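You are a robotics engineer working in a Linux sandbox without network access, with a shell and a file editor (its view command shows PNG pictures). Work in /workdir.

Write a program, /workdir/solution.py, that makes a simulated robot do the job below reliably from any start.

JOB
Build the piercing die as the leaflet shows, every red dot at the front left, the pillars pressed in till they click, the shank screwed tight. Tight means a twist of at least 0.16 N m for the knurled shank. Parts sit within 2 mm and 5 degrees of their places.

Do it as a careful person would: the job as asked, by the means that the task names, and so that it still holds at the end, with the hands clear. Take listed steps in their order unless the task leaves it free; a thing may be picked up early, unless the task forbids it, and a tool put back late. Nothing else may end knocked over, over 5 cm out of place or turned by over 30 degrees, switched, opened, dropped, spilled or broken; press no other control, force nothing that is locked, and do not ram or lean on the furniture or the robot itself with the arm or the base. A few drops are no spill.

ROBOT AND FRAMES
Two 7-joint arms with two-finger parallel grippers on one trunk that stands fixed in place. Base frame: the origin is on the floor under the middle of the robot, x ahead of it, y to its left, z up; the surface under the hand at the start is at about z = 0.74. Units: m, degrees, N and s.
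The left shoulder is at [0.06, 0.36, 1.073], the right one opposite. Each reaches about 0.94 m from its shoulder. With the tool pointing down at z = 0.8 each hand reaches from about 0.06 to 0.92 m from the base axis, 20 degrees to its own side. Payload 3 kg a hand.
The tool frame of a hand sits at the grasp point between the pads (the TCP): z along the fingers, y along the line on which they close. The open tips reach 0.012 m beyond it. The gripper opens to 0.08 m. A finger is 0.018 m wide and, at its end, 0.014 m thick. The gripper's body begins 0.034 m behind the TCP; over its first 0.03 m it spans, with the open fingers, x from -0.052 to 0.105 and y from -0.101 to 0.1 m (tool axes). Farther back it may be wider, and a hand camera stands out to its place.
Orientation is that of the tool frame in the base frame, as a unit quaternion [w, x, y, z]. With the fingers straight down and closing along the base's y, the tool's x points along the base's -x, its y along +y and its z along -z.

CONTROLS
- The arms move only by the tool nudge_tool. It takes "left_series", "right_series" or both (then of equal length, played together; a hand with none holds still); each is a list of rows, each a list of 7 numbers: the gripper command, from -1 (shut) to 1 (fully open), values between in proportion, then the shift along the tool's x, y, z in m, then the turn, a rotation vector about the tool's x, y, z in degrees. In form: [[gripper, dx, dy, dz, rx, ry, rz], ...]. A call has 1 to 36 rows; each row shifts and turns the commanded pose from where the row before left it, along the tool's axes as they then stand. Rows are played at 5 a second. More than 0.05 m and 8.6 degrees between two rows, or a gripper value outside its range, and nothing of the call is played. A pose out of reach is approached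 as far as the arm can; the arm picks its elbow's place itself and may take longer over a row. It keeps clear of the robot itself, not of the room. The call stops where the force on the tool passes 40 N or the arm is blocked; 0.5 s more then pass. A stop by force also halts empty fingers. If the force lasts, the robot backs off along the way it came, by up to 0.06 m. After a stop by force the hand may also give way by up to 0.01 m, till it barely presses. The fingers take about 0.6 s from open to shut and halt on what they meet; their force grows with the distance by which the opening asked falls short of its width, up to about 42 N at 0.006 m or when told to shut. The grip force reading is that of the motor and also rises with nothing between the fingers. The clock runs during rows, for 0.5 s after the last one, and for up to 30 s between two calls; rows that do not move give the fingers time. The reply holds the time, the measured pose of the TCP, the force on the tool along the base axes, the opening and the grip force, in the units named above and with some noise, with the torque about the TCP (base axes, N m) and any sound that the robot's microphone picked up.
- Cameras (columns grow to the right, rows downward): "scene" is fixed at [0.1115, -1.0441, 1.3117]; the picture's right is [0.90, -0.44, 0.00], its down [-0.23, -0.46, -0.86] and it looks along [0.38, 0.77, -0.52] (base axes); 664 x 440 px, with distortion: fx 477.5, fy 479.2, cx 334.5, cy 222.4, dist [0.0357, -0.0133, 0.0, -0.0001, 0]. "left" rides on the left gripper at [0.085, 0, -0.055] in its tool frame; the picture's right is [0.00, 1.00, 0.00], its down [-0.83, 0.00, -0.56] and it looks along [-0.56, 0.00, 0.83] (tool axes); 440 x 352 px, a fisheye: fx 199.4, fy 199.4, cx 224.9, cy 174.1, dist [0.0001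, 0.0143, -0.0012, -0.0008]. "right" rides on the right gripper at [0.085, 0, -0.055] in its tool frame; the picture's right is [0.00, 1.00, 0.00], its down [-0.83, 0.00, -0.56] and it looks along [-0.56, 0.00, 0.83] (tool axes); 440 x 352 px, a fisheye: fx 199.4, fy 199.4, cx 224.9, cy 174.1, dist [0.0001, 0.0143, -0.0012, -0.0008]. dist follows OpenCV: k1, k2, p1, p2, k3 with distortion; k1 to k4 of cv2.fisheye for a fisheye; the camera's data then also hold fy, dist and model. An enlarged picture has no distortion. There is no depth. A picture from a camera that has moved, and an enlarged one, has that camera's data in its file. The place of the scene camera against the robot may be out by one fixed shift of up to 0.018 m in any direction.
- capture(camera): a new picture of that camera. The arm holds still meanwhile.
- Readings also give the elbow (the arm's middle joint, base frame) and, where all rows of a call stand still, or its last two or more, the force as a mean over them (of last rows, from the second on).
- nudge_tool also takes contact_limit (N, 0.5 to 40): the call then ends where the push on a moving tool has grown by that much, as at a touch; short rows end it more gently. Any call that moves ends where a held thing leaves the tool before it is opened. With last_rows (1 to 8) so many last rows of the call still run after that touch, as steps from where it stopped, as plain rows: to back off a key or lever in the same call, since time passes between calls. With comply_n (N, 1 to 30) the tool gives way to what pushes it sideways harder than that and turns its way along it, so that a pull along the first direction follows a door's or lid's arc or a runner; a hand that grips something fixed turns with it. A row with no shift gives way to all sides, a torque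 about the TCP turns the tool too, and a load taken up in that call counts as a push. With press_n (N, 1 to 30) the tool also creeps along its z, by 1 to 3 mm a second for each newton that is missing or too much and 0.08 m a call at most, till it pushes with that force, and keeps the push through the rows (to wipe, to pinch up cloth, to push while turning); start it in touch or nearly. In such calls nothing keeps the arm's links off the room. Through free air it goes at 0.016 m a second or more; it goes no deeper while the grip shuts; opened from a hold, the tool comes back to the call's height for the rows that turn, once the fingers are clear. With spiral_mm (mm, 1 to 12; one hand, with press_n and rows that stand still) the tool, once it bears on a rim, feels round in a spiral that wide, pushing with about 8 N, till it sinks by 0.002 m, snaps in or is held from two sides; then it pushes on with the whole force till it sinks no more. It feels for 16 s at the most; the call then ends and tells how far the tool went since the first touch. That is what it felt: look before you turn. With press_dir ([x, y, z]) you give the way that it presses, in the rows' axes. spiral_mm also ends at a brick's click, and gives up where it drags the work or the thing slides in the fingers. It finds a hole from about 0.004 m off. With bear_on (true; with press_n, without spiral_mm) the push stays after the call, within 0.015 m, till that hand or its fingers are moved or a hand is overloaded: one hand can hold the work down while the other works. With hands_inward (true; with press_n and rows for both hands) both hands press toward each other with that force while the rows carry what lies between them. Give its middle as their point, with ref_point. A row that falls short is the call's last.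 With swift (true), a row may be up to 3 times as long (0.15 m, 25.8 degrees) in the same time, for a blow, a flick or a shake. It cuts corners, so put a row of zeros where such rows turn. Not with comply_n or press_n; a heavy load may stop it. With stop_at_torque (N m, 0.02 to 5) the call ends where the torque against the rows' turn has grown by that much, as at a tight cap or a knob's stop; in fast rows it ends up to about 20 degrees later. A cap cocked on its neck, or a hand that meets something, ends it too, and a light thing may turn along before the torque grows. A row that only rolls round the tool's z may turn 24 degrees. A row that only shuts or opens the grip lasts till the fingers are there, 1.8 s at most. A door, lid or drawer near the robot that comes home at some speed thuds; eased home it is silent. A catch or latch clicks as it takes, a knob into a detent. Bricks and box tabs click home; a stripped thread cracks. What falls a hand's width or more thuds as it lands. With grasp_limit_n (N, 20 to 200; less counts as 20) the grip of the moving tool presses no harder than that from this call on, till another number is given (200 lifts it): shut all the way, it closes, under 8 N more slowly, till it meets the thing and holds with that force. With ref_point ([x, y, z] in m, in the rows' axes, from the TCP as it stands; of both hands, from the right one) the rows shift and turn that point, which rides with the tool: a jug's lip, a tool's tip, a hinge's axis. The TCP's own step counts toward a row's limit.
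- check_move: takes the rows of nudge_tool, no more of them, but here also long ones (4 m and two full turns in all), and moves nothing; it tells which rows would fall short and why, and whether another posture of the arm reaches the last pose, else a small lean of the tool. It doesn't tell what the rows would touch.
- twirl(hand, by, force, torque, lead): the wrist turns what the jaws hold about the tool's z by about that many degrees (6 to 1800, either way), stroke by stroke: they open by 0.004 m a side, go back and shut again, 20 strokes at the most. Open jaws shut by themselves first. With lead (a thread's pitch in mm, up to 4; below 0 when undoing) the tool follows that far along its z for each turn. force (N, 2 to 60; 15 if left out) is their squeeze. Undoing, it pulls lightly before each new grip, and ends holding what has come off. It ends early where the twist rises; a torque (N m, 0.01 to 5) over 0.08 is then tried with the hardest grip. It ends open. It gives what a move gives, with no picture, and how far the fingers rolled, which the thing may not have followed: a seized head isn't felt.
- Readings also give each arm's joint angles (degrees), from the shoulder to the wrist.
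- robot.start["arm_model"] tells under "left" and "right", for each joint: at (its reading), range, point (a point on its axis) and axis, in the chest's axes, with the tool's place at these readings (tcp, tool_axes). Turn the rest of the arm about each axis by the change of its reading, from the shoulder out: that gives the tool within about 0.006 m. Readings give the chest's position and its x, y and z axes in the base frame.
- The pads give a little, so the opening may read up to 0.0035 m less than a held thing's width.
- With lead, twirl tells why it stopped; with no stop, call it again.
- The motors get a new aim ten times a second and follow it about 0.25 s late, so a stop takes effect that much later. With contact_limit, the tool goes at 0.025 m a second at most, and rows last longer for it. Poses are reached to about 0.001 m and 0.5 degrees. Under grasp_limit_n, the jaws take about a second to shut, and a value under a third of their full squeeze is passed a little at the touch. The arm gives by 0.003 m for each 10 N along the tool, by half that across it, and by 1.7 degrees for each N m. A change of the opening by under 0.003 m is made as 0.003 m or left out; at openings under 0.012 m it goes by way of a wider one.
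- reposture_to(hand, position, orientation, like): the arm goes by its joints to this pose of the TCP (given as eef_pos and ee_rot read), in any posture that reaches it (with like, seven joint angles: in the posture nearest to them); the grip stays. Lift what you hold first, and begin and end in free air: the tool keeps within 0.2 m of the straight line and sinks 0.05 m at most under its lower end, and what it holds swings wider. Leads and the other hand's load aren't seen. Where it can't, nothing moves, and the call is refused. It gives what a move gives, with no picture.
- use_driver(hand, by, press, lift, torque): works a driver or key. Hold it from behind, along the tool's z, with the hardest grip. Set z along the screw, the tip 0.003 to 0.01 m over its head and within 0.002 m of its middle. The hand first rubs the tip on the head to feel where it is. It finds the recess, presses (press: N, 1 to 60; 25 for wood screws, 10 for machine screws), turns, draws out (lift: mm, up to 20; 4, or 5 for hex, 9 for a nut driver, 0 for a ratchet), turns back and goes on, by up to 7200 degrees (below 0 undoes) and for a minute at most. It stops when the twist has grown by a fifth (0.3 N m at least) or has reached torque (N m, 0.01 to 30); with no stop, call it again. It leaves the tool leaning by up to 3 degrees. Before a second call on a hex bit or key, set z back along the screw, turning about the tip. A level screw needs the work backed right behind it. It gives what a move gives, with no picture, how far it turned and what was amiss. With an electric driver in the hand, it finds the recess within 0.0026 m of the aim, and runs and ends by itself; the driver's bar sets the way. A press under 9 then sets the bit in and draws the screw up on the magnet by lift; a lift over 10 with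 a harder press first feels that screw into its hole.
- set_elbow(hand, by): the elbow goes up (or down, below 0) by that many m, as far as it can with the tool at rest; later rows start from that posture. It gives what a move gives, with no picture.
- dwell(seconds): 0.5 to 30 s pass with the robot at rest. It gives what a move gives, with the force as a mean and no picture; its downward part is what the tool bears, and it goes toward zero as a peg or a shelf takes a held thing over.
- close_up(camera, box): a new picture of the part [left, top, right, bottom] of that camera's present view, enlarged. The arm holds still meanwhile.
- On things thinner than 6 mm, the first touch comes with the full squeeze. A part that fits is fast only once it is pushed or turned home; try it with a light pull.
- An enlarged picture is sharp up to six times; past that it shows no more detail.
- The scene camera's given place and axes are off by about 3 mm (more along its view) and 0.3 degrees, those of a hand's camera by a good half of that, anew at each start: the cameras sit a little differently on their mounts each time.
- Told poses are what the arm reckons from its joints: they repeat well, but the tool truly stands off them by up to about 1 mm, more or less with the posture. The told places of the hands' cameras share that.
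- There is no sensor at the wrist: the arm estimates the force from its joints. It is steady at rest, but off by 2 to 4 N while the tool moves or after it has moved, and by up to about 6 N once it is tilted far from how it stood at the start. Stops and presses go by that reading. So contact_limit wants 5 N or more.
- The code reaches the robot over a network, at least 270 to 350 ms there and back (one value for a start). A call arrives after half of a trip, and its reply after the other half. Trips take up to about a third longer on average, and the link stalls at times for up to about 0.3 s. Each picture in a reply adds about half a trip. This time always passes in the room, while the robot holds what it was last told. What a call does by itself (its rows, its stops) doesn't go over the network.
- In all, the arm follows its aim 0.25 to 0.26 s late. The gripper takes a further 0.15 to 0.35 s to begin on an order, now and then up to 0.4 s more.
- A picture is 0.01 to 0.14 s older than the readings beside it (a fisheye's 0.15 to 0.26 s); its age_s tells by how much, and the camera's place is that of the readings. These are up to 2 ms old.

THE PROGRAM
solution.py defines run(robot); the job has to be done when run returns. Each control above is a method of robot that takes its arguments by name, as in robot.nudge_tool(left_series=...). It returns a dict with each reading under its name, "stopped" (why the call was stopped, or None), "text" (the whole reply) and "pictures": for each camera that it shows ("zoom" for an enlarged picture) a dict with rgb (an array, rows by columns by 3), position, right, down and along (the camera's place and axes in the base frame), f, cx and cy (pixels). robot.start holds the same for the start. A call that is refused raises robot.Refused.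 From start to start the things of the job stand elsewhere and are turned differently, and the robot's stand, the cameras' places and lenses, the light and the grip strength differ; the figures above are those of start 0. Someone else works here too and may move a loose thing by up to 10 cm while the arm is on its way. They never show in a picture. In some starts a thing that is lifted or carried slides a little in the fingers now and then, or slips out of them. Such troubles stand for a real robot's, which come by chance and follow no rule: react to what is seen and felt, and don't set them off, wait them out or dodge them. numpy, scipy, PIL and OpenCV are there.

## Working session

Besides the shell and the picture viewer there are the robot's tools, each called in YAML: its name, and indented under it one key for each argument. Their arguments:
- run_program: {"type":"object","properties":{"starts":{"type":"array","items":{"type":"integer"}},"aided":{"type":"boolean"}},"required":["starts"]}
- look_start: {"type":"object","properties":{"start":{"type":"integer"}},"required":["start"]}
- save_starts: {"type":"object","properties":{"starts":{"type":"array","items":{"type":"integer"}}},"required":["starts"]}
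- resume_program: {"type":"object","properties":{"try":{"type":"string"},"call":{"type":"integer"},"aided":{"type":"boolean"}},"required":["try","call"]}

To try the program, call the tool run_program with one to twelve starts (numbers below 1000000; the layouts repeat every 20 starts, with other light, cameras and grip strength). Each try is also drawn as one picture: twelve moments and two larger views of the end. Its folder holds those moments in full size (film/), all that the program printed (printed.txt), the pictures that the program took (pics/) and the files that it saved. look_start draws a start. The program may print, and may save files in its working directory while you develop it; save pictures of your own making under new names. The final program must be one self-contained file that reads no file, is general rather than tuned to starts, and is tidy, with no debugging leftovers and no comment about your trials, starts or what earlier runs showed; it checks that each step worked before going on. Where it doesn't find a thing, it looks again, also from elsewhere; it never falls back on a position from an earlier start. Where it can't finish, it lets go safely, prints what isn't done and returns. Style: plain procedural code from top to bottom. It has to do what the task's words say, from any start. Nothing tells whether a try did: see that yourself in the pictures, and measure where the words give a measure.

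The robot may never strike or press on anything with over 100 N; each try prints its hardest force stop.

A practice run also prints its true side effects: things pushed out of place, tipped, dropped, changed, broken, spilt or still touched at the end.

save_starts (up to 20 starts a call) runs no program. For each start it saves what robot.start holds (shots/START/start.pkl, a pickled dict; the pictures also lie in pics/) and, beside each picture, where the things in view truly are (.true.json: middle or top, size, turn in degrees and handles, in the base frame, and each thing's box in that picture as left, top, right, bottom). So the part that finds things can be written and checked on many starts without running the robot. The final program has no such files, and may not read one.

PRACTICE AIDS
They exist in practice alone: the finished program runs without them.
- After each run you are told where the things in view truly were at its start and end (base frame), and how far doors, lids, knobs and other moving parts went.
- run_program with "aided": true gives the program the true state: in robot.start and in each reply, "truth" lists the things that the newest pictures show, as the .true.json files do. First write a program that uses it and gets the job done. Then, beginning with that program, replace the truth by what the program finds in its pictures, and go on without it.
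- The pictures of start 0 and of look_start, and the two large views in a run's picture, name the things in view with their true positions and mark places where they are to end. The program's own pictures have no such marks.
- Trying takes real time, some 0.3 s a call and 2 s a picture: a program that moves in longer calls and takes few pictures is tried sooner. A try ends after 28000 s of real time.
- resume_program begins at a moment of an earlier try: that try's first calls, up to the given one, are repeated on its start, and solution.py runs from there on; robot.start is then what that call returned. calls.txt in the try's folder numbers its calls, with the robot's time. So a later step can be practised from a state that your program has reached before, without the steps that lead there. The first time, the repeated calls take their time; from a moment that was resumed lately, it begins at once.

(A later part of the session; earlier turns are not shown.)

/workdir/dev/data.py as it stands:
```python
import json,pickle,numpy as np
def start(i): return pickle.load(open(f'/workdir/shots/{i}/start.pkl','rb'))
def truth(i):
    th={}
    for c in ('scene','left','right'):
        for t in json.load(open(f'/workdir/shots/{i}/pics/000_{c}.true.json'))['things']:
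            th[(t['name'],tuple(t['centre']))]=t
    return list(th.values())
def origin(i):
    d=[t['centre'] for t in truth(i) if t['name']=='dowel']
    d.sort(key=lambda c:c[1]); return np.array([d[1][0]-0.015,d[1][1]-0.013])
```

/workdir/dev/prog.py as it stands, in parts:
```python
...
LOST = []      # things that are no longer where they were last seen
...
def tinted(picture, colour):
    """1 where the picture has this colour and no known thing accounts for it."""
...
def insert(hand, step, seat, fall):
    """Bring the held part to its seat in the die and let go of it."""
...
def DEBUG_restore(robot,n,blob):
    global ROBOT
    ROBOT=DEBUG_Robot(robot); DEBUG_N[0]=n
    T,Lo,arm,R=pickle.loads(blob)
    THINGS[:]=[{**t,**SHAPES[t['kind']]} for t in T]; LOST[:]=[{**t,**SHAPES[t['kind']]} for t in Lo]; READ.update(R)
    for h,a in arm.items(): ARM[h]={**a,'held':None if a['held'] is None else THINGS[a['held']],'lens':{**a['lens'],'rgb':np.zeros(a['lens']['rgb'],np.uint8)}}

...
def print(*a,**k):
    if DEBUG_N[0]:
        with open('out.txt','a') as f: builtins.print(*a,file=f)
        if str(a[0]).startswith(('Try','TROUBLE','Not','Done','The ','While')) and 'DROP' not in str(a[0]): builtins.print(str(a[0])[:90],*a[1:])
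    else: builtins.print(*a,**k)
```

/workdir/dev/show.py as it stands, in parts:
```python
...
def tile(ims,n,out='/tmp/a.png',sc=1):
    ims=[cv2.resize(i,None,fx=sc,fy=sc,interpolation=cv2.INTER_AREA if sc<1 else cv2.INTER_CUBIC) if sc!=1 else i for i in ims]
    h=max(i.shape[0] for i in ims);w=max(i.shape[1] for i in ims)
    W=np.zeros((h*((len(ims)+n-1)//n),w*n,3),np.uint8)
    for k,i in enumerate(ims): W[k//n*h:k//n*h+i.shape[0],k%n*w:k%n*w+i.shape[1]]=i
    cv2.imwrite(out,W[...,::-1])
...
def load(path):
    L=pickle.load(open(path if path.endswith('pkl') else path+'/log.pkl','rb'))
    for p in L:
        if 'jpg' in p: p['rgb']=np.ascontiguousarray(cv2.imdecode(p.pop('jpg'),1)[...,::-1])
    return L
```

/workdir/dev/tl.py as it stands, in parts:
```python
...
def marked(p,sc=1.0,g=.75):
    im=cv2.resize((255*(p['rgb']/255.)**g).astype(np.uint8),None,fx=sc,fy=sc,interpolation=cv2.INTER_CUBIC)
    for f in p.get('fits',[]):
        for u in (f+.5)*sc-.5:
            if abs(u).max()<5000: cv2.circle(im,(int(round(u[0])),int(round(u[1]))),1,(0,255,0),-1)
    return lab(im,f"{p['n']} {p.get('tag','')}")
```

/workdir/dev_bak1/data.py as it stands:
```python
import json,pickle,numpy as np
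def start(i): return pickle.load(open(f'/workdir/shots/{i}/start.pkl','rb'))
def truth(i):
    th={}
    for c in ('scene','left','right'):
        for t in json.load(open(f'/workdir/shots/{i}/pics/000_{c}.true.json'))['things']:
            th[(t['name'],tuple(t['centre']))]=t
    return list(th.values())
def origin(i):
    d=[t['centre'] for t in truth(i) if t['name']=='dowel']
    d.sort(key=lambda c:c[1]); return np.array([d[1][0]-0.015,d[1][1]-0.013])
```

run_program:
  starts: [122,124,127,129,131,133]

```text
start 122: the program ran to its end; ended at 2181 s after 983 calls; force stops 0; side effects: none; picture: runs/024_start122/film.png
truly, at the start (base frame, m): dowel middle [0.615, 0.063, 0.775], turned -90.0 degrees; stop collar middle [0.499, -0.028, 0.755], turned 47.0 degrees; pillar spring middle [0.485, -0.665, 0.756], turned -176.0 degrees; dowel middle [0.615, 0.017, 0.775], turned -90.0 degrees; stop collar middle [0.555, -0.026, 0.755], turned 80.0 degrees; pillar spring middle [0.748, -0.453, 0.756], turned -142.0 degrees; small die button middle [0.722, -0.195, 0.753], turned 33.0 degrees; small punch middle [0.432, -0.23, 0.768], turned 118.0 degrees; medium die button middle [0.384, -0.177, 0.753], turned -134.0 degrees; medium punch middle [0.476, -0.25, 0.768], turned -76.0 degrees; large die button middle [0.427, 0.037, 0.753], turned 87.0 degrees; large punch middle [0.68, -0.247, 0.768], turned -153.0 degrees; die block middle [0.733, 0.096, 0.748], turned 151.0 degrees; stripper plate middle [0.518, 0.313, 0.744], turned 85.0 degrees; punch plate middle [0.402, -0.492, 0.745], turned -63.0 degrees; upper die shoe middle [0.528, -0.434, 0.756], turned -83.0 degrees
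truly, at the end (base frame, m): dowel middle [0.586, -0.236, 0.766], turned 81.0 degrees; stop collar middle [0.575, -0.114, 0.779], turned 73.0 degrees; pillar spring middle [0.574, -0.114, 0.818], turned -116.0 degrees; dowel middle [0.56, -0.146, 0.766], turned -93.0 degrees; stop collar middle [0.575, -0.266, 0.779], turned 36.0 degrees; pillar spring middle [0.574, -0.266, 0.818], turned -142.0 degrees; small die button middle [0.575, -0.166, 0.777], turned 32.0 degrees; small punch middle [0.576, -0.166, 0.826], turned 148.0 degrees; medium die button middle [0.574, -0.19, 0.777], turned -55.0 degrees; medium punch middle [0.576, -0.19, 0.826], turned 29.0 degrees; large die button middle [0.575, -0.215, 0.777], turned -139.0 degrees; large punch middle [0.575, -0.215, 0.826], turned 147.0 degrees; die block middle [0.575, -0.19, 0.772], turned -90.0 degrees; stripper plate middle [0.575, -0.19, 0.798], turned -90.0 degrees; punch plate middle [0.575, -0.19, 0.839], turned -90.0 degrees; upper die shoe middle [0.575, -0.19, 0.86], turned -90.0 degrees
Trying again, as the dowel is not where it was.
Trying again, as the collar has been moved.
Trying again, as the stripper plate is not where it was.
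Done 2171.9

start 124: the program ran to its end; ended at 1240 s after 542 calls; force stops 0; side effects: none; picture: runs/024_start124/film.png
truly, at the start (base frame, m): dowel middle [0.665, 0.113, 0.775], turned -90.0 degrees; stop collar middle [0.742, -0.088, 0.755], turned -105.0 degrees; pillar spring middle [0.63, -0.569, 0.756], turned 177.0 degrees; dowel middle [0.665, 0.067, 0.775], turned -90.0 degrees; stop collar middle [0.72, 0.279, 0.755], turned 29.0 degrees; pillar spring middle [0.636, -0.635, 0.756], turned 170.0 degrees; small die button middle [0.469, -0.107, 0.753], turned -35.0 degrees; small punch middle [0.61, -0.393, 0.768], turned 86.0 degrees; medium die button middle [0.76, -0.376, 0.753], turned 66.0 degrees; medium punch middle [0.652, -0.297, 0.768], turned 133.0 degrees; large die button middle [0.722, -0.295, 0.753], turned 86.0 degrees; large punch middle [0.737, -0.018, 0.768], turned 92.0 degrees; die block middle [0.483, 0.001, 0.748], turned -105.0 degrees; stripper plate middle [0.528, 0.198, 0.744], turned -84.0 degrees; punch plate middle [0.491, -0.299, 0.745], turned -83.0 degrees; upper die shoe middle [0.45, -0.552, 0.756], turned 98.0 degrees
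truly, at the end (base frame, m): dowel middle [0.61, -0.096, 0.766], turned 0.0 degrees; stop collar middle [0.742, -0.088, 0.755], turned -105.0 degrees; pillar spring middle [0.63, -0.569, 0.756], turned 177.0 degrees; dowel middle [0.636, -0.186, 0.766], turned 96.0 degrees; stop collar middle [0.72, 0.279, 0.755], turned 29.0 degrees; pillar spring middle [0.636, -0.635, 0.756], turned 170.0 degrees; small die button middle [0.625, -0.116, 0.777], turned -36.0 degrees; small punch middle [0.61, -0.393, 0.768], turned 86.0 degrees; medium die button middle [0.625, -0.14, 0.777], turned 156.0 degrees; medium punch middle [0.652, -0.297, 0.768], turned 133.0 degrees; large die button middle [0.625, -0.165, 0.777], turned -164.0 degrees; large punch middle [0.494, -0.11, 0.768], turned 91.0 degrees; die block middle [0.625, -0.14, 0.772], turned -90.0 degrees; stripper plate middle [0.474, 0.131, 0.744], turned -90.0 degrees; punch plate middle [0.491, -0.299, 0.745], turned -83.0 degrees; upper die shoe middle [0.45, -0.552, 0.756], turned 98.0 degrees
Trying again, as the pillar slipped out of the left hand.
Trying again, as the pillar slipped out of the left hand.
Trying again, as the fingers met something beside the pillar.
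Trying again, as there is no way to grip the pillar.
Trying again, as there is no way to grip the pillar.
Trying again, as there is no way to grip the pillar.
Trying again, as there is no way to grip the pillar.
Trying again, as there is no way to grip the pillar.
Trying again, as there is no way to grip the pillar.
Trying again, as there is no way to grip the pillar.
TROUBLE the pillar could not be brought to its place
Done 1240.2

start 127: the program ran to its end; ended at 1473 s after 599 calls; force stops 0; side effects: none; picture: runs/024_start127/film.png
truly, at the start (base frame, m): dowel middle [0.715, 0.063, 0.775], turned -90.0 degrees; stop collar middle [0.553, 0.112, 0.755], turned -37.0 degrees; pillar spring middle [0.502, -0.214, 0.756], turned 81.0 degrees; dowel middle [0.715, 0.017, 0.775], turned -90.0 degrees; stop collar middle [0.847, 0.22, 0.755], turned -66.0 degrees; pillar spring middle [0.498, -0.585, 0.756], turned -145.0 degrees; small die button middle [0.79, -0.092, 0.753], turned -92.0 degrees; small punch middle [0.808, -0.171, 0.768], turned -153.0 degrees; medium die button middle [0.763, -0.237, 0.753], turned 163.0 degrees; medium punch middle [0.568, -0.75, 0.768], turned -21.0 degrees; large die button middle [0.643, -0.025, 0.753], turned -26.0 degrees; large punch middle [0.674, -0.451, 0.768], turned -13.0 degrees; die block middle [0.565, 0.22, 0.748], turned -32.0 degrees; stripper plate middle [0.513, -0.04, 0.744], turned -135.0 degrees; punch plate middle [0.523, -0.406, 0.745], turned -91.0 degrees; upper die shoe middle [0.606, -0.435, 0.756], turned -87.0 degrees
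truly, at the end (base frame, m): dowel middle [0.686, -0.236, 0.766], turned -126.0 degrees; stop collar middle [0.553, 0.112, 0.755], turned -37.0 degrees; pillar spring middle [0.502, -0.214, 0.756], turned 81.0 degrees; dowel middle [0.66, -0.146, 0.766], turned -106.0 degrees; stop collar middle [0.847, 0.22, 0.755], turned -66.0 degrees; pillar spring middle [0.498, -0.585, 0.756], turned -145.0 degrees; small die button middle [0.675, -0.166, 0.777], turned 14.0 degrees; small punch middle [0.808, -0.171, 0.768], turned -153.0 degrees; medium die button middle [0.675, -0.191, 0.777], turned -99.0 degrees; medium punch middle [0.568, -0.75, 0.768], turned -21.0 degrees; large die button middle [0.675, -0.216, 0.777], turned -82.0 degrees; large punch middle [0.674, -0.451, 0.768], turned -13.0 degrees; die block middle [0.675, -0.19, 0.772], turned -90.0 degrees; stripper plate middle [0.513, -0.04, 0.744], turned -135.0 degrees; punch plate middle [0.523, -0.406, 0.745], turned -91.0 degrees; upper die shoe middle [0.606, -0.435, 0.756], turned -87.0 degrees
Trying again, as the small button is not where it was.
Trying again, as the fingers met something beside the pillar.
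Trying again, as the fingers met something beside the pillar.
Trying again, as the fingers met something beside the pillar.
Trying again, as the fingers met something beside the pillar.
Trying again, as the fingers met something beside the pillar.
Trying again, as the fingers met something beside the pillar.
TROUBLE the pillar could not be brought to its place
Done 1472.9

start 129: the program ran to its end; ended at 536 s after 229 calls; force stops 0; side effects: none; picture: runs/024_start129/film.png
truly, at the start (base frame, m): dowel middle [0.515, 0.013, 0.775], turned -90.0 degrees; stop collar middle [0.637, 0.189, 0.755], turned 39.0 degrees; pillar spring middle [0.51, -0.743, 0.756], turned 174.0 degrees; dowel middle [0.515, -0.033, 0.775], turned -90.0 degrees; stop collar middle [0.366, -0.208, 0.755], turned 99.0 degrees; pillar spring middle [0.328, -0.683, 0.756], turned 107.0 degrees; small die button middle [0.364, -0.076, 0.753], turned 168.0 degrees; small punch middle [0.564, -0.226, 0.768], turned 59.0 degrees; medium die button middle [0.294, -0.261, 0.753], turned 31.0 degrees; medium punch middle [0.59, -0.455, 0.768], turned -39.0 degrees; large die button middle [0.56, -0.377, 0.753], turned -73.0 degrees; large punch middle [0.371, -0.322, 0.768], turned 75.0 degrees; die block middle [0.333, 0.03, 0.748], turned 110.0 degrees; stripper plate middle [0.357, 0.247, 0.744], turned 103.0 degrees; punch plate middle [0.313, -0.495, 0.745], turned -101.0 degrees; upper die shoe middle [0.407, -0.484, 0.756], turned -92.0 degrees
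truly, at the end (base frame, m): dowel middle [0.486, -0.287, 0.766], turned 84.0 degrees; stop collar middle [0.637, 0.189, 0.755], turned 39.0 degrees; pillar spring middle [0.51, -0.743, 0.756], turned 174.0 degrees; dowel middle [0.46, -0.197, 0.766], turned -55.0 degrees; stop collar middle [0.366, -0.208, 0.755], turned 99.0 degrees; pillar spring middle [0.328, -0.683, 0.756], turned 107.0 degrees; small die button middle [0.364, -0.076, 0.753], turned 168.0 degrees; small punch middle [0.564, -0.226, 0.768], turned 59.0 degrees; medium die button middle [0.294, -0.261, 0.753], turned 31.0 degrees; medium punch middle [0.59, -0.455, 0.768], turned -39.0 degrees; large die button middle [0.56, -0.377, 0.753], turned -73.0 degrees; large punch middle [0.371, -0.322, 0.768], turned 75.0 degrees; die block middle [0.449, -0.103, 0.748], turned -1.0 degrees; stripper plate middle [0.357, 0.247, 0.744], turned 103.0 degrees; punch plate middle [0.313, -0.495, 0.745], turned -101.0 degrees; upper die shoe middle [0.407, -0.484, 0.756], turned -92.0 degrees
Trying again, as there is no way to grip the die block.
Trying again, as there is no way to grip the die block.
Trying again, as there is no way to grip the die block.
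Trying again, as there is no way to grip the die block.
Trying again, as there is no way to grip the die block.
Trying again, as there is no way to grip the die block.
TROUBLE the die block could not be brought to its place
Done 535.4

start 131: the program ran to its end; ended at 1230 s after 519 calls; force stops 0; side effects: none; picture: runs/024_start131/film.png
truly, at the start (base frame, m): dowel middle [0.565, 0.113, 0.775], turned -90.0 degrees; stop collar middle [0.452, 0.053, 0.755], turned -72.0 degrees; pillar spring middle [0.739, -0.501, 0.756], turned -92.0 degrees; dowel middle [0.565, 0.067, 0.775], turned -90.0 degrees; stop collar middle [0.648, 0.097, 0.755], turned 23.0 degrees; pillar spring middle [0.376, -0.223, 0.756], turned -85.0 degrees; small die button middle [0.437, 0.009, 0.753], turned -8.0 degrees; small punch middle [0.637, -0.298, 0.768], turned -5.0 degrees; medium die button middle [0.643, -0.06, 0.753], turned 15.0 degrees; medium punch middle [0.416, -0.574, 0.768], turned -31.0 degrees; large die button middle [0.345, -0.104, 0.753], turned -177.0 degrees; large punch middle [0.477, -0.536, 0.768], turned 104.0 degrees; die block middle [0.669, 0.344, 0.748], turned -91.0 degrees; stripper plate middle [0.396, 0.259, 0.744], turned 71.0 degrees; punch plate middle [0.305, -0.379, 0.745], turned 92.0 degrees; upper die shoe middle [0.437, -0.365, 0.756], turned -92.0 degrees
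truly, at the end (base frame, m): dowel middle [0.51, -0.096, 0.766], turned -1.0 degrees; stop collar middle [0.452, 0.053, 0.755], turned -72.0 degrees; pillar spring middle [0.739, -0.501, 0.756], turned -92.0 degrees; dowel middle [0.494, -0.015, 0.746], turned -165.0 degrees; stop collar middle [0.648, 0.097, 0.755], turned 23.0 degrees; pillar spring middle [0.376, -0.223, 0.756], turned -85.0 degrees; small die button middle [0.437, 0.009, 0.753], turned -8.0 degrees; small punch middle [0.637, -0.298, 0.768], turned -5.0 degrees; medium die button middle [0.475, 0.129, 0.753], turned 165.0 degrees; medium punch middle [0.416, -0.574, 0.768], turned -31.0 degrees; large die button middle [0.525, -0.165, 0.777], turned 165.0 degrees; large punch middle [0.477, -0.536, 0.768], turned 104.0 degrees; die block middle [0.525, -0.14, 0.772], turned -90.0 degrees; stripper plate middle [0.396, 0.259, 0.744], turned 71.0 degrees; punch plate middle [0.305, -0.379, 0.745], turned 92.0 degrees; upper die shoe middle [0.437, -0.365, 0.756], turned -92.0 degrees
Trying again, as there is no way to grip the dowel.
Trying again, as there is no way to grip the dowel.
Trying again, as there is no way to grip the dowel.
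Trying again, as there is no way to grip the dowel.
Trying again, as there is no way to grip the dowel.
Trying again, as there is no way to grip the dowel.
Trying again, as there is no way to grip the dowel.
TROUBLE the dowel could not be brought to its place
Trying again, as the small button is not in its place.
Trying again, as the small button did not go in.
Trying again, as the small button did not go in.
Trying again, as the small button did not go in.
Trying again, as the small button did not go in.
Trying again, as the small button did not go in.
Trying again, as the small button did not go in.
TROUBLE the small button could not be brought to its place
Trying again, as there is no way to grip the medium button.
Trying again, as there is no way to grip the medium button.
Trying again, as there is no way to grip the medium button.
Trying again, as there is no way to grip the medium button.
Trying again, as there is no way to grip the medium button.
Trying again, as there is no way to grip the medium button.
Trying again, as there is no way to grip the medium button.
TROUBLE the medium button could not be brought to its place
Trying again, as there is no way to grip the pillar.
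Trying again, as there is no way to grip the pillar.
Trying again, as there is no way to grip the pillar.
Trying again, as there is no way to grip the pillar.
Trying again, as there is no way to grip the pillar.
Trying again, as there is no way to grip the pillar.
Trying again, as there is no way to grip the pillar.
TROUBLE the pillar could not be brought to its place
Done 1229.4

start 133: the program ran to its end; ended at 1224 s after 560 calls; force stops 0; side effects: none; picture: runs/024_start133/film.png
truly, at the start (base frame, m): dowel middle [0.565, -0.037, 0.775], turned -90.0 degrees; stop collar middle [0.654, 0.105, 0.755], turned -12.0 degrees; pillar spring middle [0.655, -0.518, 0.756], turned -122.0 degrees; dowel middle [0.565, -0.083, 0.775], turned -90.0 degrees; stop collar middle [0.493, 0.132, 0.755], turned -146.0 degrees; pillar spring middle [0.31, -0.418, 0.756], turned 91.0 degrees; small die button middle [0.428, -0.312, 0.753], turned -47.0 degrees; small punch middle [0.536, -0.749, 0.768], turned -132.0 degrees; medium die button middle [0.412, -0.391, 0.753], turned 40.0 degrees; medium punch middle [0.645, -0.368, 0.768], turned 141.0 degrees; large die button middle [0.655, -0.031, 0.753], turned 17.0 degrees; large punch middle [0.395, -0.754, 0.768], turned -53.0 degrees; die block middle [0.37, 0.165, 0.748], turned 158.0 degrees; stripper plate middle [0.412, -0.05, 0.744], turned 100.0 degrees; punch plate middle [0.363, -0.561, 0.745], turned -97.0 degrees; upper die shoe middle [0.483, -0.547, 0.756], turned -83.0 degrees
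truly, at the end (base frame, m): dowel middle [0.536, -0.336, 0.766], turned -31.0 degrees; stop collar middle [0.525, -0.366, 0.779], turned -57.0 degrees; pillar spring middle [0.655, -0.518, 0.756], turned -122.0 degrees; dowel middle [0.51, -0.246, 0.766], turned -105.0 degrees; stop collar middle [0.525, -0.214, 0.779], turned 103.0 degrees; pillar spring middle [0.31, -0.418, 0.756], turned 91.0 degrees; small die button middle [0.525, -0.266, 0.777], turned 4.0 degrees; small punch middle [0.536, -0.749, 0.768], turned -132.0 degrees; medium die button middle [0.525, -0.289, 0.777], turned 137.0 degrees; medium punch middle [0.645, -0.368, 0.768], turned 141.0 degrees; large die button middle [0.525, -0.315, 0.777], turned 132.0 degrees; large punch middle [0.395, -0.754, 0.768], turned -53.0 degrees; die block middle [0.525, -0.29, 0.772], turned -90.0 degrees; stripper plate middle [0.513, -0.153, 0.744], turned -1.0 degrees; punch plate middle [0.363, -0.561, 0.745], turned -97.0 degrees; upper die shoe middle [0.483, -0.547, 0.756], turned -83.0 degrees
Trying again, as the small button is not in its place.
Trying again, as the large button is not where it was.
Trying again, as there is no way to grip the stripper plate.
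Trying again, as there is no way to grip the stripper plate.
Trying again, as there is no way to grip the stripper plate.
Trying again, as there is no way to grip the stripper plate.
Trying again, as there is no way to grip the stripper plate.
Trying again, as there is no way to grip the stripper plate.
TROUBLE the stripper plate could not be brought to its place
Done 1224.2
```

```bash
cd /workdir/dev; cat > lg.sh <<'E'
#!/bin/bash
# lg.sh RUN [from-regex] [lines]
grep -v "^   in\|  hold\|  die\|  look\|neighbour\|   end\|   guess\|^stock\|lean\|^   at\|press_n\|  click" /workdir/runs/$1/out.txt | awk -v p="${2:-.}" '$0~p{f=1} f' | uniq | sed 's/  */ /g; s/stopped in row [0-9]* (.* hand)://; s/ T \[[^]]*\]//' | cut -c1-${4:-150} | head -${3:-60}
E
chmod +x lg.sh; for r in 124 127 129; do echo == $r; ./lg.sh 024_start$r "DROPPED (pillar|die block)|take pillar" 42; done
```

```text
== 124
DROPPED die block [559.67 -61.21 796.55 0.19 0.33 -97.44]
Trying again, as DROP die block.
 search die block True [ 531.05 -38.62 740.28 -1.57 1.22 -101.45]
take die block right cost 9.1 grip [-33. 0. 14.] pitch -0 yaw 79 gap 72 t=470 pic 93
put ('die block', 0, 0, 24, 40) right 90 0.0 491.1 97
 after die block 0.71 [-0.01 0.07 -0.15]
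take small button right cost 0.6 grip [ 0. 0. 20.] pitch -0 yaw 30 gap 32 t=521 pic 103
put ('small button', -24, 0, 24, 40) right 30 0.01 545.2 107
 after small button 0.61 [-0.24 -0.28 -0.05]
take medium button right cost 0.8 grip [ 0. 0. 20.] pitch -0 yaw 0 gap 35 t=572 pic 113
put ('medium button', 0, 0, 24, 40) right 90 0.01 595.9 117
 after medium button 0.6 [-0.67 -0.03 0.23]
take large button right cost 0.9 grip [ 0. 0. 20.] pitch -0 yaw 30 gap 38 t=624 pic 123
 reposture right [-39. -30. -0. 144. -0. 66. -39.] [-37. -30. -1. 144. -1. 66. -38.] [-0.51 -0.69 -0.21 -0.11 0. 0. ] 633.3 None
put ('large button', 25, 0, 24, 40) right 90 0.01 649.8 127
DROPPED large button [ 673.37 -219.51 796.36 -0.13 -0.54 62.67]
Trying again, as DROP large button.
 search large button True [ 725.48 -244.11 750. 126.07 2.63 -126.07]
take large button right cost 0.8 grip [-3.8 0. 2. ] pitch -90 yaw 2 gap 38 t=682 pic 135
hand over right [486.13 -70. 820. -94.15 94.15 49.01] [ -0. 0. 29. -180. 0. 0.] 698.2
 reposture left [ 36. -2. 1. 130. 46. 39. -86.] [ 32. -2. 5. 130. 46. 38. -86.] [-0.62 -0.33 0.35 -0.18 0.02 0.08] 709.8 None
 reposture right [-39. -30. -0. 144. -0. 66. -39.] [-37. -30. -1. 144. -1. 66. -38.] [-1.18 0.08 -0.25 0.23 0. -0.11] 731.9 None
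put ('large button', 25, 0, 24, 40) left -90 0.0 731.9 141
 slid? 0.58 0.57 [ 0.02 0.04 0.01 0.04 -0.1 -0. ]
 after large button 0.57 [ 0.19 0.43 -0.11]
take pillar left cost 1.1 grip [ 0. 0. 112.] pitch -0 yaw -45 gap 36 t=762 pic 147
put ('pillar', -76, 0, 6, 24) left -30 0.0 780.6 151
DROPPED pillar [653.08 35.54 782.74 -0.01 0.05 -36.73]
Trying again, as DROP pillar.
 reposture left [-39. -30. 0. 144. 0. 66. -39.] [-37. -30. -1. 144. -1. 66. -38.] [-0.14 -0.4 -0.7 -0.23 0.11 0.23] 807.1 None
 search pillar True [670.49 47.76 777.01 61.82 87.95 -49.29]
take pillar left cost 1.0 grip [ 0. 0. 112.] pitch -0 yaw -15 gap 36 t=816 pic 157
put ('pillar', -76, 0, 6, 24) left -30 0.0 867.4 161
 868.9 left {} err [ 42.4 260.2 -3.4] [ 0. -0.1 -13.7] F [0.8, -0.5, 0.1] w 0.0 q [ -5 28 21 109 -14 45 8]  the held thing left the tool; {}
Trying again, as the pillar slipped out of the left hand.
 search pillar True [664.83 222.99 745.84 0. 0. -15.02]
take pillar left cost 1.0 grip [ 0. 0. 112.] pitch -0 yaw -15 gap 36 t=877 pic 163
put ('pillar', -76, 0, 6, 24) left -30 0.0 893.6 167
 896.5 left {} err [ 36.9 149.2 12.6] [-0.3 0. -7.6] F [1.2, -0.9, -0.1] w 0.0 q [ 5 32 22 100 -16 51 12]  the held thing left the tool; {}
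Trying again, as the pillar slipped out of the left hand.
 search pillar True [572. 195.8 749. 68.89 69.53 -68.89]
take large punch right cost 0.3 grip [ 0. 0. 50.] pitch -0 yaw 30 gap 38 t=914 pic 173
== 127
take pillar left cost 1.7 grip [ 0. 0. 112.1] pitch -8 yaw -45 gap 36 t=907 pic 166
 reposture right [-39. -30. -0. 144. -0. 66. -39.] [-37. -30. -1. 144. -1. 66. -38.] [-0.09 -0.85 -0.3 0.23 -0.23 0.11] 918.8 None
put ('pillar', -76, 0, 6, 24) left -30 0.0 936.8 170
 short: dth: 0.027 | left_grip_force: 0.0 | right_eef_pos: [0.3599, -0.5997, 1.1001] | right_force: [-2.4, 2.1, -2.4] | right_mean force: [-2.46, 2.11
 after pillar 0.58 [ 0.1 -0.05 0.34]
take pillar right cost 1.8 grip [ 0. 0. 112.5] pitch -16 yaw 30 gap 36 t=978 pic 176
put ('pillar', 76, 0, 6, 24) right 15 0.0 1008.6 179
DROPPED pillar [ 713.78 -152.37 797.93 0.22 -0.11 19.66]
Trying again, as DROP pillar.
 search pillar True [ 721.67 -104.38 740. 0. 0. 10.02]
take pillar right cost 0.0 grip [ 0. 0. 112.] pitch -0 yaw 25 gap 36 t=1050 pic 185
 1084.6 right {'contact_limit': 9} err [1.7 0.9 7.1] [ 0.4 -0.4 -0. ] F [-1.4, 0.7, 2.6] w 0.0357 q [ 2 46 24 87 -22 52 8]  F changed by as much as wa
Trying again, as the fingers met something beside the pillar.
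 search pillar True [ 722.11 -104.37 740. 0. 0. 4.01]
take pillar right cost 0.0 grip [ 0. 0. 112.] pitch -0 yaw 19 gap 36 t=1123 pic 193
 1156.5 right {'contact_limit': 9} err [1.9 0.4 7.3] [-0.2 -0.7 -0.3] F [-2.4, 1.0, 1.1] w 0.0361 q [ 1 46 25 87 -23 52 14]  F changed by as much as w
Trying again, as the fingers met something beside the pillar.
 search pillar True [ 721.83 -104.41 740. 0. 0. 6.15]
take pillar right cost 0.0 grip [ 0. 0. 112.] pitch -0 yaw 21 gap 36 t=1195 pic 201
 1228.2 right {'contact_limit': 9} err [1. 1.1 7.1] [ 0.2 -0.3 -0.2] F [-2.9, 0.8, 0.2] w 0.0361 q [ 0 47 27 86 -25 53 14]  F changed by as much as wa
Trying again, as the fingers met something beside the pillar.
 search pillar True [ 721.76 -104.3 740. 0. 0. 6.07]
take pillar right cost 0.0 grip [ 0. 0. 112.] pitch -0 yaw 21 gap 36 t=1267 pic 209
 1309.9 right {'contact_limit': 9} err [1.2 1.8 6.2] [ 0. -0.1 -0.1] F [-0.3, 0.3, -0.1] w 0.0357 q [ 0 46 27 86 -24 53 13]  F changed by as much as w
Trying again, as the fingers met something beside the pillar.
 search pillar True [ 722.07 -104.26 740. 0. 0. 5.49]
take pillar right cost 0.0 grip [ 0. 0. 112.] pitch -0 yaw 20 gap 36 t=1348 pic 217
 1390.5 right {'contact_limit': 9} err [1.5 0.6 6.9] [-0.1 -0.4 -0.2] F [-2.5, 0.8, 2.1] w 0.0365 q [ 1 46 26 86 -23 52 13]  F changed by as much as w
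Trying again, as the fingers met something beside the pillar.
 search pillar True [ 721.81 -104.3 740. 0. 0. 7.17]
take pillar right cost 0.0 grip [ 0. 0. 112.] pitch -0 yaw 22 gap 36 t=1429 pic 225
 1462.0 right {'contact_limit': 9} err [0.5 0.6 6.9] [-0.2 -0.3 0. ] F [-0.9, 0.2, 1.9] w 0.0365 q [ -1 47 28 87 -25 53 13]  F changed by as much as w
Trying again, as the fingers met something beside the pillar.
TROUBLE the pillar could not be brought to its place
Done 1472.9
== 129
DROPPED die block [ 449. -129.89 788.78 0.76 -6.72 -14.69]
Trying again, as DROP die block.
 search die block True [ 449.78 -103.39 740. 0. 0. -0.88]
Trying again, as there is no way to grip the die block.
TROUBLE the die block could not be brought to its place
Done 535.4
```

```bash
cd /workdir/dev; cat > fm.py <<'E'
import sys,cv2,glob,numpy as np
# fm.py RUN... : the two end views side by side for each run
ims=[cv2.imread(f'/workdir/runs/{r}/film.png')[600:,:620] for r in sys.argv[1:]]
ims=[cv2.resize(i,None,fx=1,fy=1) for i in ims]
while len(ims)%2: ims.append(ims[0]*0)
cv2.imwrite('/tmp/a.png',np.vstack([np.hstack(ims[i:i+2]) for i in range(0,len(ims),2)]))
E
ls /workdir/runs/024_start127/film | head -20; cat v.py; ./lg.sh 024_start124 "take large punch" 30; grep -B12 -A3 "short:" /workdir/runs/024_start127/out.txt | cut -c1-100 | head -30; awk '$1>955 && $1<980' /workdir/runs/024_start127/moves.txt | cut -c1-150 | tail -7; python3 v.py 024_start124 "[155,156,157,158,159,160,161,162,171,172]" 5 0.58
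```

```text
00_0s.png
01_43s.png
02_86s.png
03_153s.png
04_240s.png
05_340s.png
06_480s.png
07_672s.png
08_875s.png
09_1085s.png
10_1296s.png
11_1473s.png
from tl import *
L=load('/workdir/runs/'+sys.argv[1]); idx=eval(sys.argv[2])
tile([marked(L[i],float(sys.argv[4]) if len(sys.argv)>4 else .7) for i in idx if i<len(L)],int(sys.argv[3]) if len(sys.argv)>3 else 6)
take large punch right cost 0.3 grip [ 0. 0. 50.] pitch -0 yaw 30 gap 38 t=914 pic 173
set down large punch [ 494.64 -110.26 740. 0. 0. 30. ] 967.7
 977.8 right {'contact_limit': 7} err [0.2 0.8 2.3] [-0. -0.1 0.2] F [0.3, 0.0, 0.6] w 0.0192 q [ 11 25 17 135 -20 22 15]  F changed by as much as was
take pillar right cost 9.8 grip [-8.6 0. 65. ] pitch -70 yaw -70 gap 24 t=981 pic 178
 995.6 right {'contact_limit': 9} err [ 1. -0.9 10.7] [-0.3 0.8 0.3] F [-0.3, -0.8, 3.1] w 0.0242 q [12 55 15 83 23 46 72]  F changed by as much as wa
Trying again, as the fingers met something beside the pillar.
 search pillar True [666.21 39.98 749. 52.42 78.49 -52.42]
take stripper plate right cost 1.4 grip [-22. 0. 13.] pitch -0 yaw 96 gap 68 t=1036 pic 186
set down stripper plate [474.64 129.74 740. 0. -0. -90. ] 1079.7
 1086.5 right {'contact_limit': 7} err [0.1 0.1 2.3] [-0. 0.1 -0.1] F [-0.2, -0.6, -4.2] w 0.0498 q [ 28 51 25 98 -32 39 -20]  F changed by as much as
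take pillar left cost 1.1 grip [-4.8 0. 65. ] pitch -90 yaw -89 gap 36 t=1090 pic 191
hand over left [484.64 70. 820. 100.84 100.84 -41.77] [ 0. 0. 116. 180. -0. -0.] 1114.6
 reposture right [ 33. -4. -0. 135. 64. 41. -105.] [ 30. -4. 3. 135. 64. 41. -106.] [-0.21 -1.04 0.26 0.17 0.18 -0.12] 1122.7 None
 reposture left [-39. -30. 0. 144. 0. 66. -39.] [-37. -30. -1. 144. -1. 66. -38.] [ 0.47 -0.63 -0.1 0. -0.11 0.11] 1145.6 None
put ('pillar', -76, 0, 6, 24) right 30 0.0 1145.6 197
 short: width: 0.0263 | left_grip_force: 0.0 | right_eef_pos: [0.6261, -0.0633, 0.8773] | right_force: [0.0, -0.2, -1.3] | right_mean force: [-0.59, -
 after pillar 0.62 [-0.01 0.06 0.29]
Trying again, as there is no way to grip the pillar.
TROUBLE the pillar could not be brought to its place
 reposture right [-39. -30. -0. 144. -0. 66. -39.] [-37. -30. -1. 144. -1. 66. -38.] [-0.58 -0.03 0.14 0.23 0. -0.11] 1240.2 None
Done 1240.2
   in 15.9 [-0.6 -0.7  0.3] [ 0.4  0.3 15.8]
   in 14.7 [-1.2 -0.4  0.3] [ 0.1  0.3 14.9]
   in 13.5 [-1.1 -0.8  0.5] [ 0.4  0.3 13.2]
   in 12.3 [-0.6 -0.9  0.9] [ 0.2  0.  12. ]
   in 11.1 [-0.6 -1.1  0.2] [ 0.1  0.  10.7]
   in 5.1 [-0.7  1.1 -0.5] [0.4 0.3 4.8]
   in -0.9 [-0.8  0.6  5. ] [0.4 0.2 1.1]
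   in -0.9 [-0.6  0.3  5.3] [0.3 0.2 1.1]
   in -0.9 [-0.8  0.6  5.4] [0.2 0.2 1.1]
   end -1.5 [-1.1  0.5  6.9] [0.3 0.2 1.1]
      971.1 left {'press_n': 30, 'press_dir': [0.14198363318809173, 0.0015484797276827562, 0.9898677
  click True [ 2.49 -0.02 -0.25]
  short: dth: 0.027 | left_grip_force: 0.0 | right_eef_pos: [0.3599, -0.5997, 1.1001] | right_force:
  after pillar 0.58 [ 0.1  -0.05  0.34]
take pillar right cost 1.8 grip [  0.    0.  112.5] pitch -16 yaw 30 gap 36 t=978 pic 176
  look 0.67 [ 0.24 -3.59  0.22  0.   -0.    0.  ]
965.1 left {} err [-0.  -0.1  2. ] [-0.2 -0.1 -0.1] F [1.1, 0.9, 3.3] T [-0.26, 0.15, -0.07] w 0.0179 q [ 28  52  14  74 -16  48  16]  {}
966.6 left {} err [-0.1 -0.1  2. ] [-0.2 -0.1 -0.1] F [0.9, 1.2, 3.4] T [-0.27, 0.15, -0.07] w 0.0179 q [ 28  52  14  74 -16  48  16]  {}
968.0 left {} err [-0.  -0.2  2.6] [-0.2 -0.1 -0.1] F [0.6, 1.1, 4.9] T [-0.21, 0.16, -0.06] w 0.0179 q [ 28  52  14  74 -16  48  16]  {}
971.1 left {'press_n': 30, 'press_dir': [0.14198363318809173, 0.0015484797276827562, 0.9898677942620607]} err [ 0.8 -0.7  1.2] [-0.1 -0.7 -0.2] F [-5.
973.8 left {} err [-0.1  0.1 -0.1] [-0. -0.  0.] F [-0.1, 1.8, 0.0] T [-0.32, 0.11, -0.07] w 0.027 q [ 28  52  14  74 -16  47  16]  {}
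975.9 left {} err [ -0.3   0.4 -18.4] [-0.1  0.4  0.1] F [-0.4, -1.0, -0.3] T [0.09, 0.13, -0.04] w 0.027 q [ 28  51  14  74 -16  48  16]  {}
978.4 left {} err [-0.4  0.2 -0. ] [-0.  0. -0.] F [0.2, -0.3, 0.5] T [-0.02, 0.04, -0.14] w 0.027 q [ 28  47  15  74 -15  53  15]  {}
```

View /tmp/a.png

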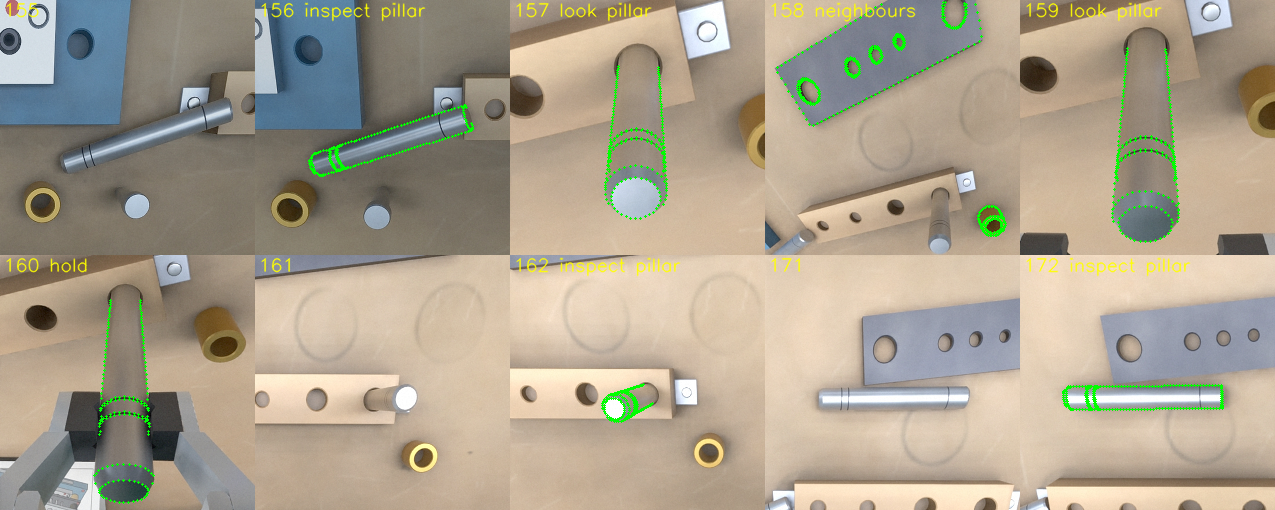

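```bash
cd /workdir/dev; ./lg.sh 024_start131 "DROPPED" 70 130 | grep -v "reposture\|^put\|^Trying again, as DROP"; echo; ./lg.sh 024_start133 "DROPPED" 70 130 | grep -v "reposture\|^put\|^Trying again, as DROP\|after\|^take"; grep -c DROPPED /workdir/runs/024*/out.txt
```

```text
DROPPED dowel [525.51 -66.06 786. -0.11 -0.25 32.99]
 search dowel True [ 470.44 -146.94 746. 0.72 90. -0.72]
take dowel right cost 3.6 grip [ 0. 0. 24.] pitch -0 yaw -60 gap 30 t=323 pic 86
 after dowel 0.62 [-0.61 -0.25 0.36]
Trying again, as there is no way to grip the dowel.
TROUBLE the dowel could not be brought to its place
take die block left cost 1.3 grip [ 0. 0. 14.] pitch -0 yaw -91 gap 72 t=455 pic 96
 after die block 0.66 [-0.41 0.05 0.25]
take small button right cost 0.6 grip [ 0. 0. 20.] pitch -0 yaw 30 gap 32 t=507 pic 105
DROPPED small button [ 540.91 -110.15 802.36 -0.13 -0.32 29.91]
 after small button 0.27 [-0.04 0.06 -5.52]
 tamp -8.0 False
Trying again, as the small button is not in its place.
 search small button True [610.25 -88.61 747. -0.3 90. 0.3 ]
take small button right cost 0.1 grip [-6.8 0. 2. ] pitch -90 yaw 0 gap 32 t=573 pic 116
hand over right [ 386.36 0. 820. -100.84 100.84 41.77] [ 0. 0. 29. -180. 0. 0.] 587.8
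Trying again, as the small button did not go in.
Trying again, as the small button did not go in.
Trying again, as the small button did not go in.
Trying again, as the small button did not go in.
Trying again, as the small button did not go in.
Trying again, as the small button did not go in.
TROUBLE the small button could not be brought to its place
set down small button [473.93 130. 740. 0. -0. 150. ] 780.6
Trying again, as there is no way to grip the medium button.
TROUBLE the medium button could not be brought to its place
take large button right cost 1.4 grip [ 0. 0. 20.] pitch -0 yaw 45 gap 38 t=808 pic 146
 slid? 0.29 0.66 [-0.3 0.04 3.1 -0. -0.4 0. ]
 after large button 0.6 [ 0.22 -0.21 0.17]
take pillar right cost 0.0 grip [ 0. 0. 112.] pitch -0 yaw 45 gap 36 t=880 pic 155
DROPPED pillar [553.63 30.12 781.56 0.02 -0.22 36.47]
 search pillar True [544.04 48.82 759.85 49.25 84.13 -45.97]
take pillar right cost 0.7 grip [ 0. 0. 112.1] pitch -8 yaw 45 gap 36 t=1089 pic 179
 short: width: 0.0799 | left_grip_force: 0.0 | right_eef_pos: [0.5249, -0.0639, 0.876] | right_force: [1.3, -0.7, -0.9] | right_me
 after pillar 0.63 [-0.71 -0.01 0.96]
Trying again, as there is no way to grip the pillar.
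TROUBLE the pillar could not be brought to its place
Done 1229.4

DROPPED small button [ 509.83 -275.01 801.5 -0.2 0.04 12.55]
Trying again, as the small button is not in its place.
 search small button True [ 425.61 -380.23 747. -118.93 16.3 118.93]
set down small button [ 506.28 -116.65 747. -110.32 29.69 110.32] 389.4
 400.9 right {'contact_limit': 7} err [ 0.8 -0.6 3.5] [-0.1 -0.3 -0.1] F [-1.4, 1.0, 0.2] w 0.0256 q [ 10 31 16 133 -26 18 -11]  F
hand over right [385.03 0. 820. -74.5 106.39 38.78] [ 0. 0. 29. -177.27 -31.26 0. ] 420.8
DROPPED large button [ 583.7 -236.55 796.26 -0.17 0.07 65.25]
 search large button True [ 604.4 -205.29 740. 0. 0. 0.09]
Trying again, as the large button is not where it was.
 search large button True [ 699.3 -220.88 740. 0. 0. 0.98]
DROPPED pillar [569.68 -13.78 894.63 0.01 0.27 36.36]
 search pillar True [568.39 38.52 771.06 0.29 -0.66 -0.23]
 short: idth: 0.08 | left_grip_force: 0.1 | right_eef_pos: [0.5242, -0.2144, 0.8777] | right_force: [-0.1, 1.2, -0.3] | right_mean
 short: th: 0.08 | left_grip_force: 0.1 | right_eef_pos: [0.5241, -0.3655, 0.8759] | right_force: [-1.6, -0.1, -0.6] | right_mean 
DROPPED collar [538.41 -48.61 788.92 -0.11 -0.01 30.38]
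 search collar True [504.87 -10.89 755. -94.13 49.04 94.13]
hand over right [385.03 0. 820. -74.5 106.39 38.78] [ 0. 0. 33. 177.27 31.26 -0. ] 981.7
DROPPED stripper plate [ 516.04 -195.25 892.77 0.02 -0.04 -19.23]
 search stripper plate True [ 513.47 -153.49 740. 0. 0. -0.86]
Trying again, as there is no way to grip the stripper plate.
TROUBLE the stripper plate could not be brought to its place
Done 1224.2
/workdir/runs/024_start122/out.txt:7
/workdir/runs/024_start124/out.txt:5
/workdir/runs/024_start127/out.txt:5
/workdir/runs/024_start129/out.txt:3
/workdir/runs/024_start131/out.txt:3
/workdir/runs/024_start133/out.txt:5
```

```bash
cd /workdir/dev; grep -A42 "^hand over" /workdir/runs/024_start131/out.txt | cut -c1-110 | sed -n 4,30p; python3 - <<'E'
import sys; sys.path.insert(0,'/workdir/dev')
from tl import *
L=load('/workdir/runs/024_start131')
print([(p['n'],p.get('tag')) for p in L if str(p.get('tag')).startswith('insp')])
L2=load('/workdir/runs/024_start127'); L3=load('/workdir/runs/024_start124')
ins=[p for p in L if str(p.get('tag')).startswith('insp')]
tile([marked(p,.58) for p in ins[:1]+[L[120],L[121],L[122],L[123]]+ins[-3:]+[L2[184]]+[p for p in L3 if str(p.get('tag')).startswith('insp')][-1:]],5)
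E
```

```text
  reposture right [-39. -30.   0. 144.   0.  66. -39.] [-38. -30.  -1. 144.  -1.  66. -38.] [-0.98 -0.04 -0.38
  hold 0.24 [ 0.26 -0.15  0.24  0.03 -0.02 -0.  ] 0.0158
put ('small button', -24, 0, 24, 40) left -45 0.0 621.5 121
  hold 0.3 [0.38 0.13 0.51 0.01 0.09 0.  ] 0.0158
  die 0.59 [-0.67  0.04  0.15  0.    0.   -0.05]
  hold 0.33 [ 0.21  0.19  0.12 -0.01 -0.01  0.  ] 0.0158
  die 0.57 [-0.65  0.06  0.13  0.    0.   -0.01]
   in 17.5 [0. 0. 0.] [-0.2 -0.4 17.3]
   in 16.3 [-1.   0.4  0.9] [-0.1 -0.3 16.3]
   in 15.1 [-0.3 -0.5  2.4] [-0.4 -0.3 16. ]
   in 13.9 [-1.2  0.8  5.3] [-0.6 -0.4 16. ]
   in 13.9 [-0.9  0.8  5.3] [-0.6 -0.4 16. ]
   in 13.9 [-0.9  1.   5.4] [-0.6 -0.4 16. ]
   in 12.7 [ 0.4 -0.1  6.8] [-0.5 -0.5 16. ]
   in 11.5 [-0.1  0.5  8.8] [-0.5 -0.5 16. ]
   in 10.3 [-0.8  1.  10.9] [-0.6 -0.4 16. ]
   in 9.1 [-2.2  2.5 15.1] [-0.7 -0.3 15.9]
   in 9.1 [-2.5  2.7 15.1] [-1.3 -0.4 15.9]
   end 7.9 [-0.2  1.5 16.5] [-1.7 -0.4 15.9]
Trying again, as the small button did not go in.
   at 650.6 pic 125 []
put ('small button', -24, 0, 24, 40) left -45 0.0 650.6 125
  hold 0.32 [ 0.26  0.61  0.07 -0.08 -0.05  0.  ] 0.0158
  die 0.58 [-0.41 -0.21  0.25  0.    0.    0.01]
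  hold 0.33 [ 0.24  0.4  -0.01 -0.07  0.03 -0.  ] 0.0158
  die 0.55 [-0.47 -0.18  0.3   0.    0.    0.03]
   in 17.5 [0. 0. 0.] [-0.1  0.2 17.3]
[(71, 'inspect dowel'), (75, 'inspect dowel'), (77, 'inspect dowel'), (79, 'inspect dowel'), (81, 'inspect dowel'), (83, 'inspect dowel'), (85, 'inspect dowel'), (113, 'inspect small button'), (115, 'inspect small button'), (160, 'inspect pillar'), (164, 'inspect pillar'), (166, 'inspect pillar'), (176, 'inspect pillar'), (178, 'inspect pillar')]
```

View /tmp/a.png

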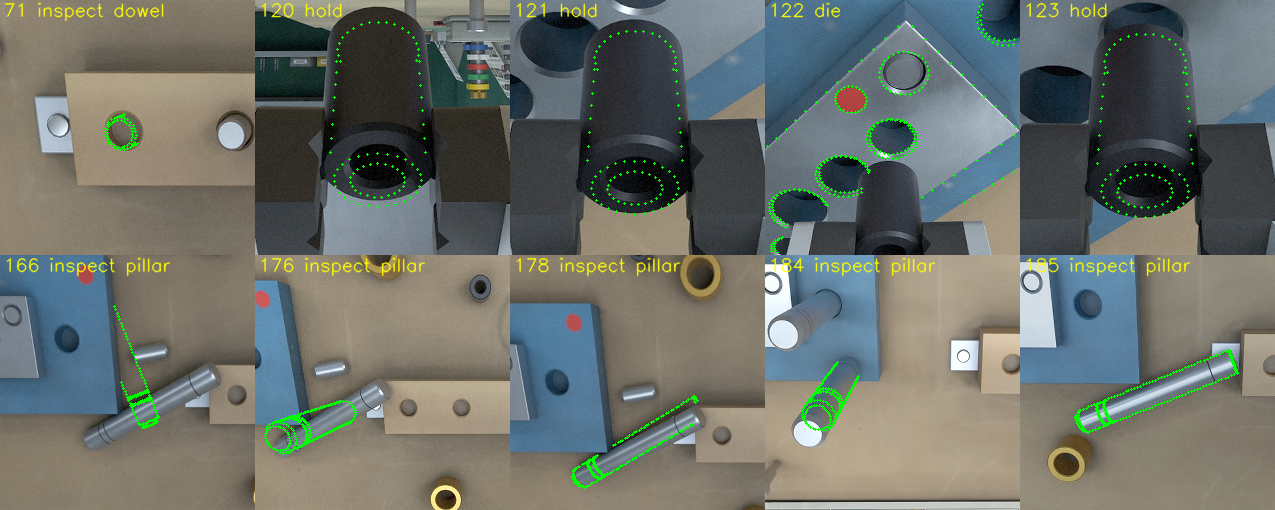

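```bash
cd /workdir/dev; cat > ts.py <<'E'
from tl import *
import glob
def cases(runs):
    for run in runs:
        S=pickle.load(open(f'/workdir/runs/{run}/states.pkl','rb')); L=None
        for k,s in enumerate(S):
            if s[0]!='search': continue
            L=L or load('/workdir/runs/'+run)
            t0=pickle.loads(s[-1])[3]['time']
            P=[]
            for p in L:
                if p['time']>t0:
                    if str(p.get('tag')).startswith(('look','neigh','hold')) or (k+1<len(S) and p['time']>pickle.loads(S[k+1][-1])[3]['time']): break
                    P.append(p)
            yield run,s,P
def enter(s):
    DEBUG_restore(None,0,s[-1]); return next((t for t in LOST if not t.get('sought')),LOST[0])
def split(P):
    ins=[(P[i-1],p) for i,p in enumerate(P) if str(p.get('tag')).startswith('insp')]
    used={q['n'] for pr in ins for q in pr}
    return [p for p in P if p['n'] not in used],ins
RUNS=sorted(r.split('/')[-1] for r in glob.glob('/workdir/runs/02[24]_*'))
E
python3 - <<'E'
import sys; sys.path.insert(0,'/workdir/dev')
from ts import *
for i,(run,s,P) in enumerate(cases(RUNS)):
    t=enter(s); sw,ins=split(P); print(i,run[-3:],t['kind'],len(sw),len(ins),end=' | ')
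    if run.endswith('131') and t['kind']=='dowel':
        tile([marked(p,.7) for p in sw]+[cv2.resize(np.dstack([np.uint8(255*tinted(p,'steel'))]*3),None,fx=.7,fy=.7) for p in sw],4)
        print([(np.round(a[1]['place'],3)) for a in ins])
E
```

```text
0 106 large button 2 1 | 1 118 large button 2 1 | 2 118 large button 2 1 | 3 118 stripper plate 2 1 | 4 118 medium punch 2 1 | 5 122 dowel 2 1 | 6 122 dowel 2 2 | 7 122 die block 2 1 | 8 122 medium button 2 1 | 9 122 large button 2 2 | 10 122 pillar 2 2 | 11 122 collar 2 1 | 12 122 stripper plate 2 1 | 13 122 medium punch 2 2 | 14 122 shank 2 2 | 15 124 dowel 2 4 | 16 124 dowel 2 2 | 17 124 die block 2 1 | 18 124 large button 2 3 | 19 124 pillar 2 2 | 20 124 pillar 0 1 | 21 124 pillar 2 2 | 22 124 pillar 2 2 | 23 127 dowel 2 2 | 24 127 small button 2 2 | 25 127 small button 2 3 | 26 127 medium button 2 2 | 27 127 large button 2 1 | 28 127 pillar 2 2 | 29 127 pillar 2 2 | 30 127 pillar 2 2 | 31 127 pillar 2 2 | 32 127 pillar 2 2 | 33 127 pillar 2 2 | 34 129 dowel 2 2 | 35 129 dowel 2 2 | 36 129 die block 2 1 | 37 131 dowel 2 7 | [array([0.566, 0.067, 0.775]), array([ 0.522, -0.03 ,  0.771]), array([ 0.543, -0.03 ,  0.771]), array([ 0.565, -0.03 ,  0.771]), array([ 0.537, -0.002,  0.746]), array([ 0.58 , -0.144,  0.771]), array([ 0.468, -0.148,  0.746])]
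38 131 small button 2 2 | 39 131 pillar 10 5 | 40 133 small button 2 1 | 41 133 large button 2 1 | 42 133 large button 2 1 | 43 133 pillar 2 2 | 44 133 collar 2 1 | 45 133 stripper plate 2 1 | 
```

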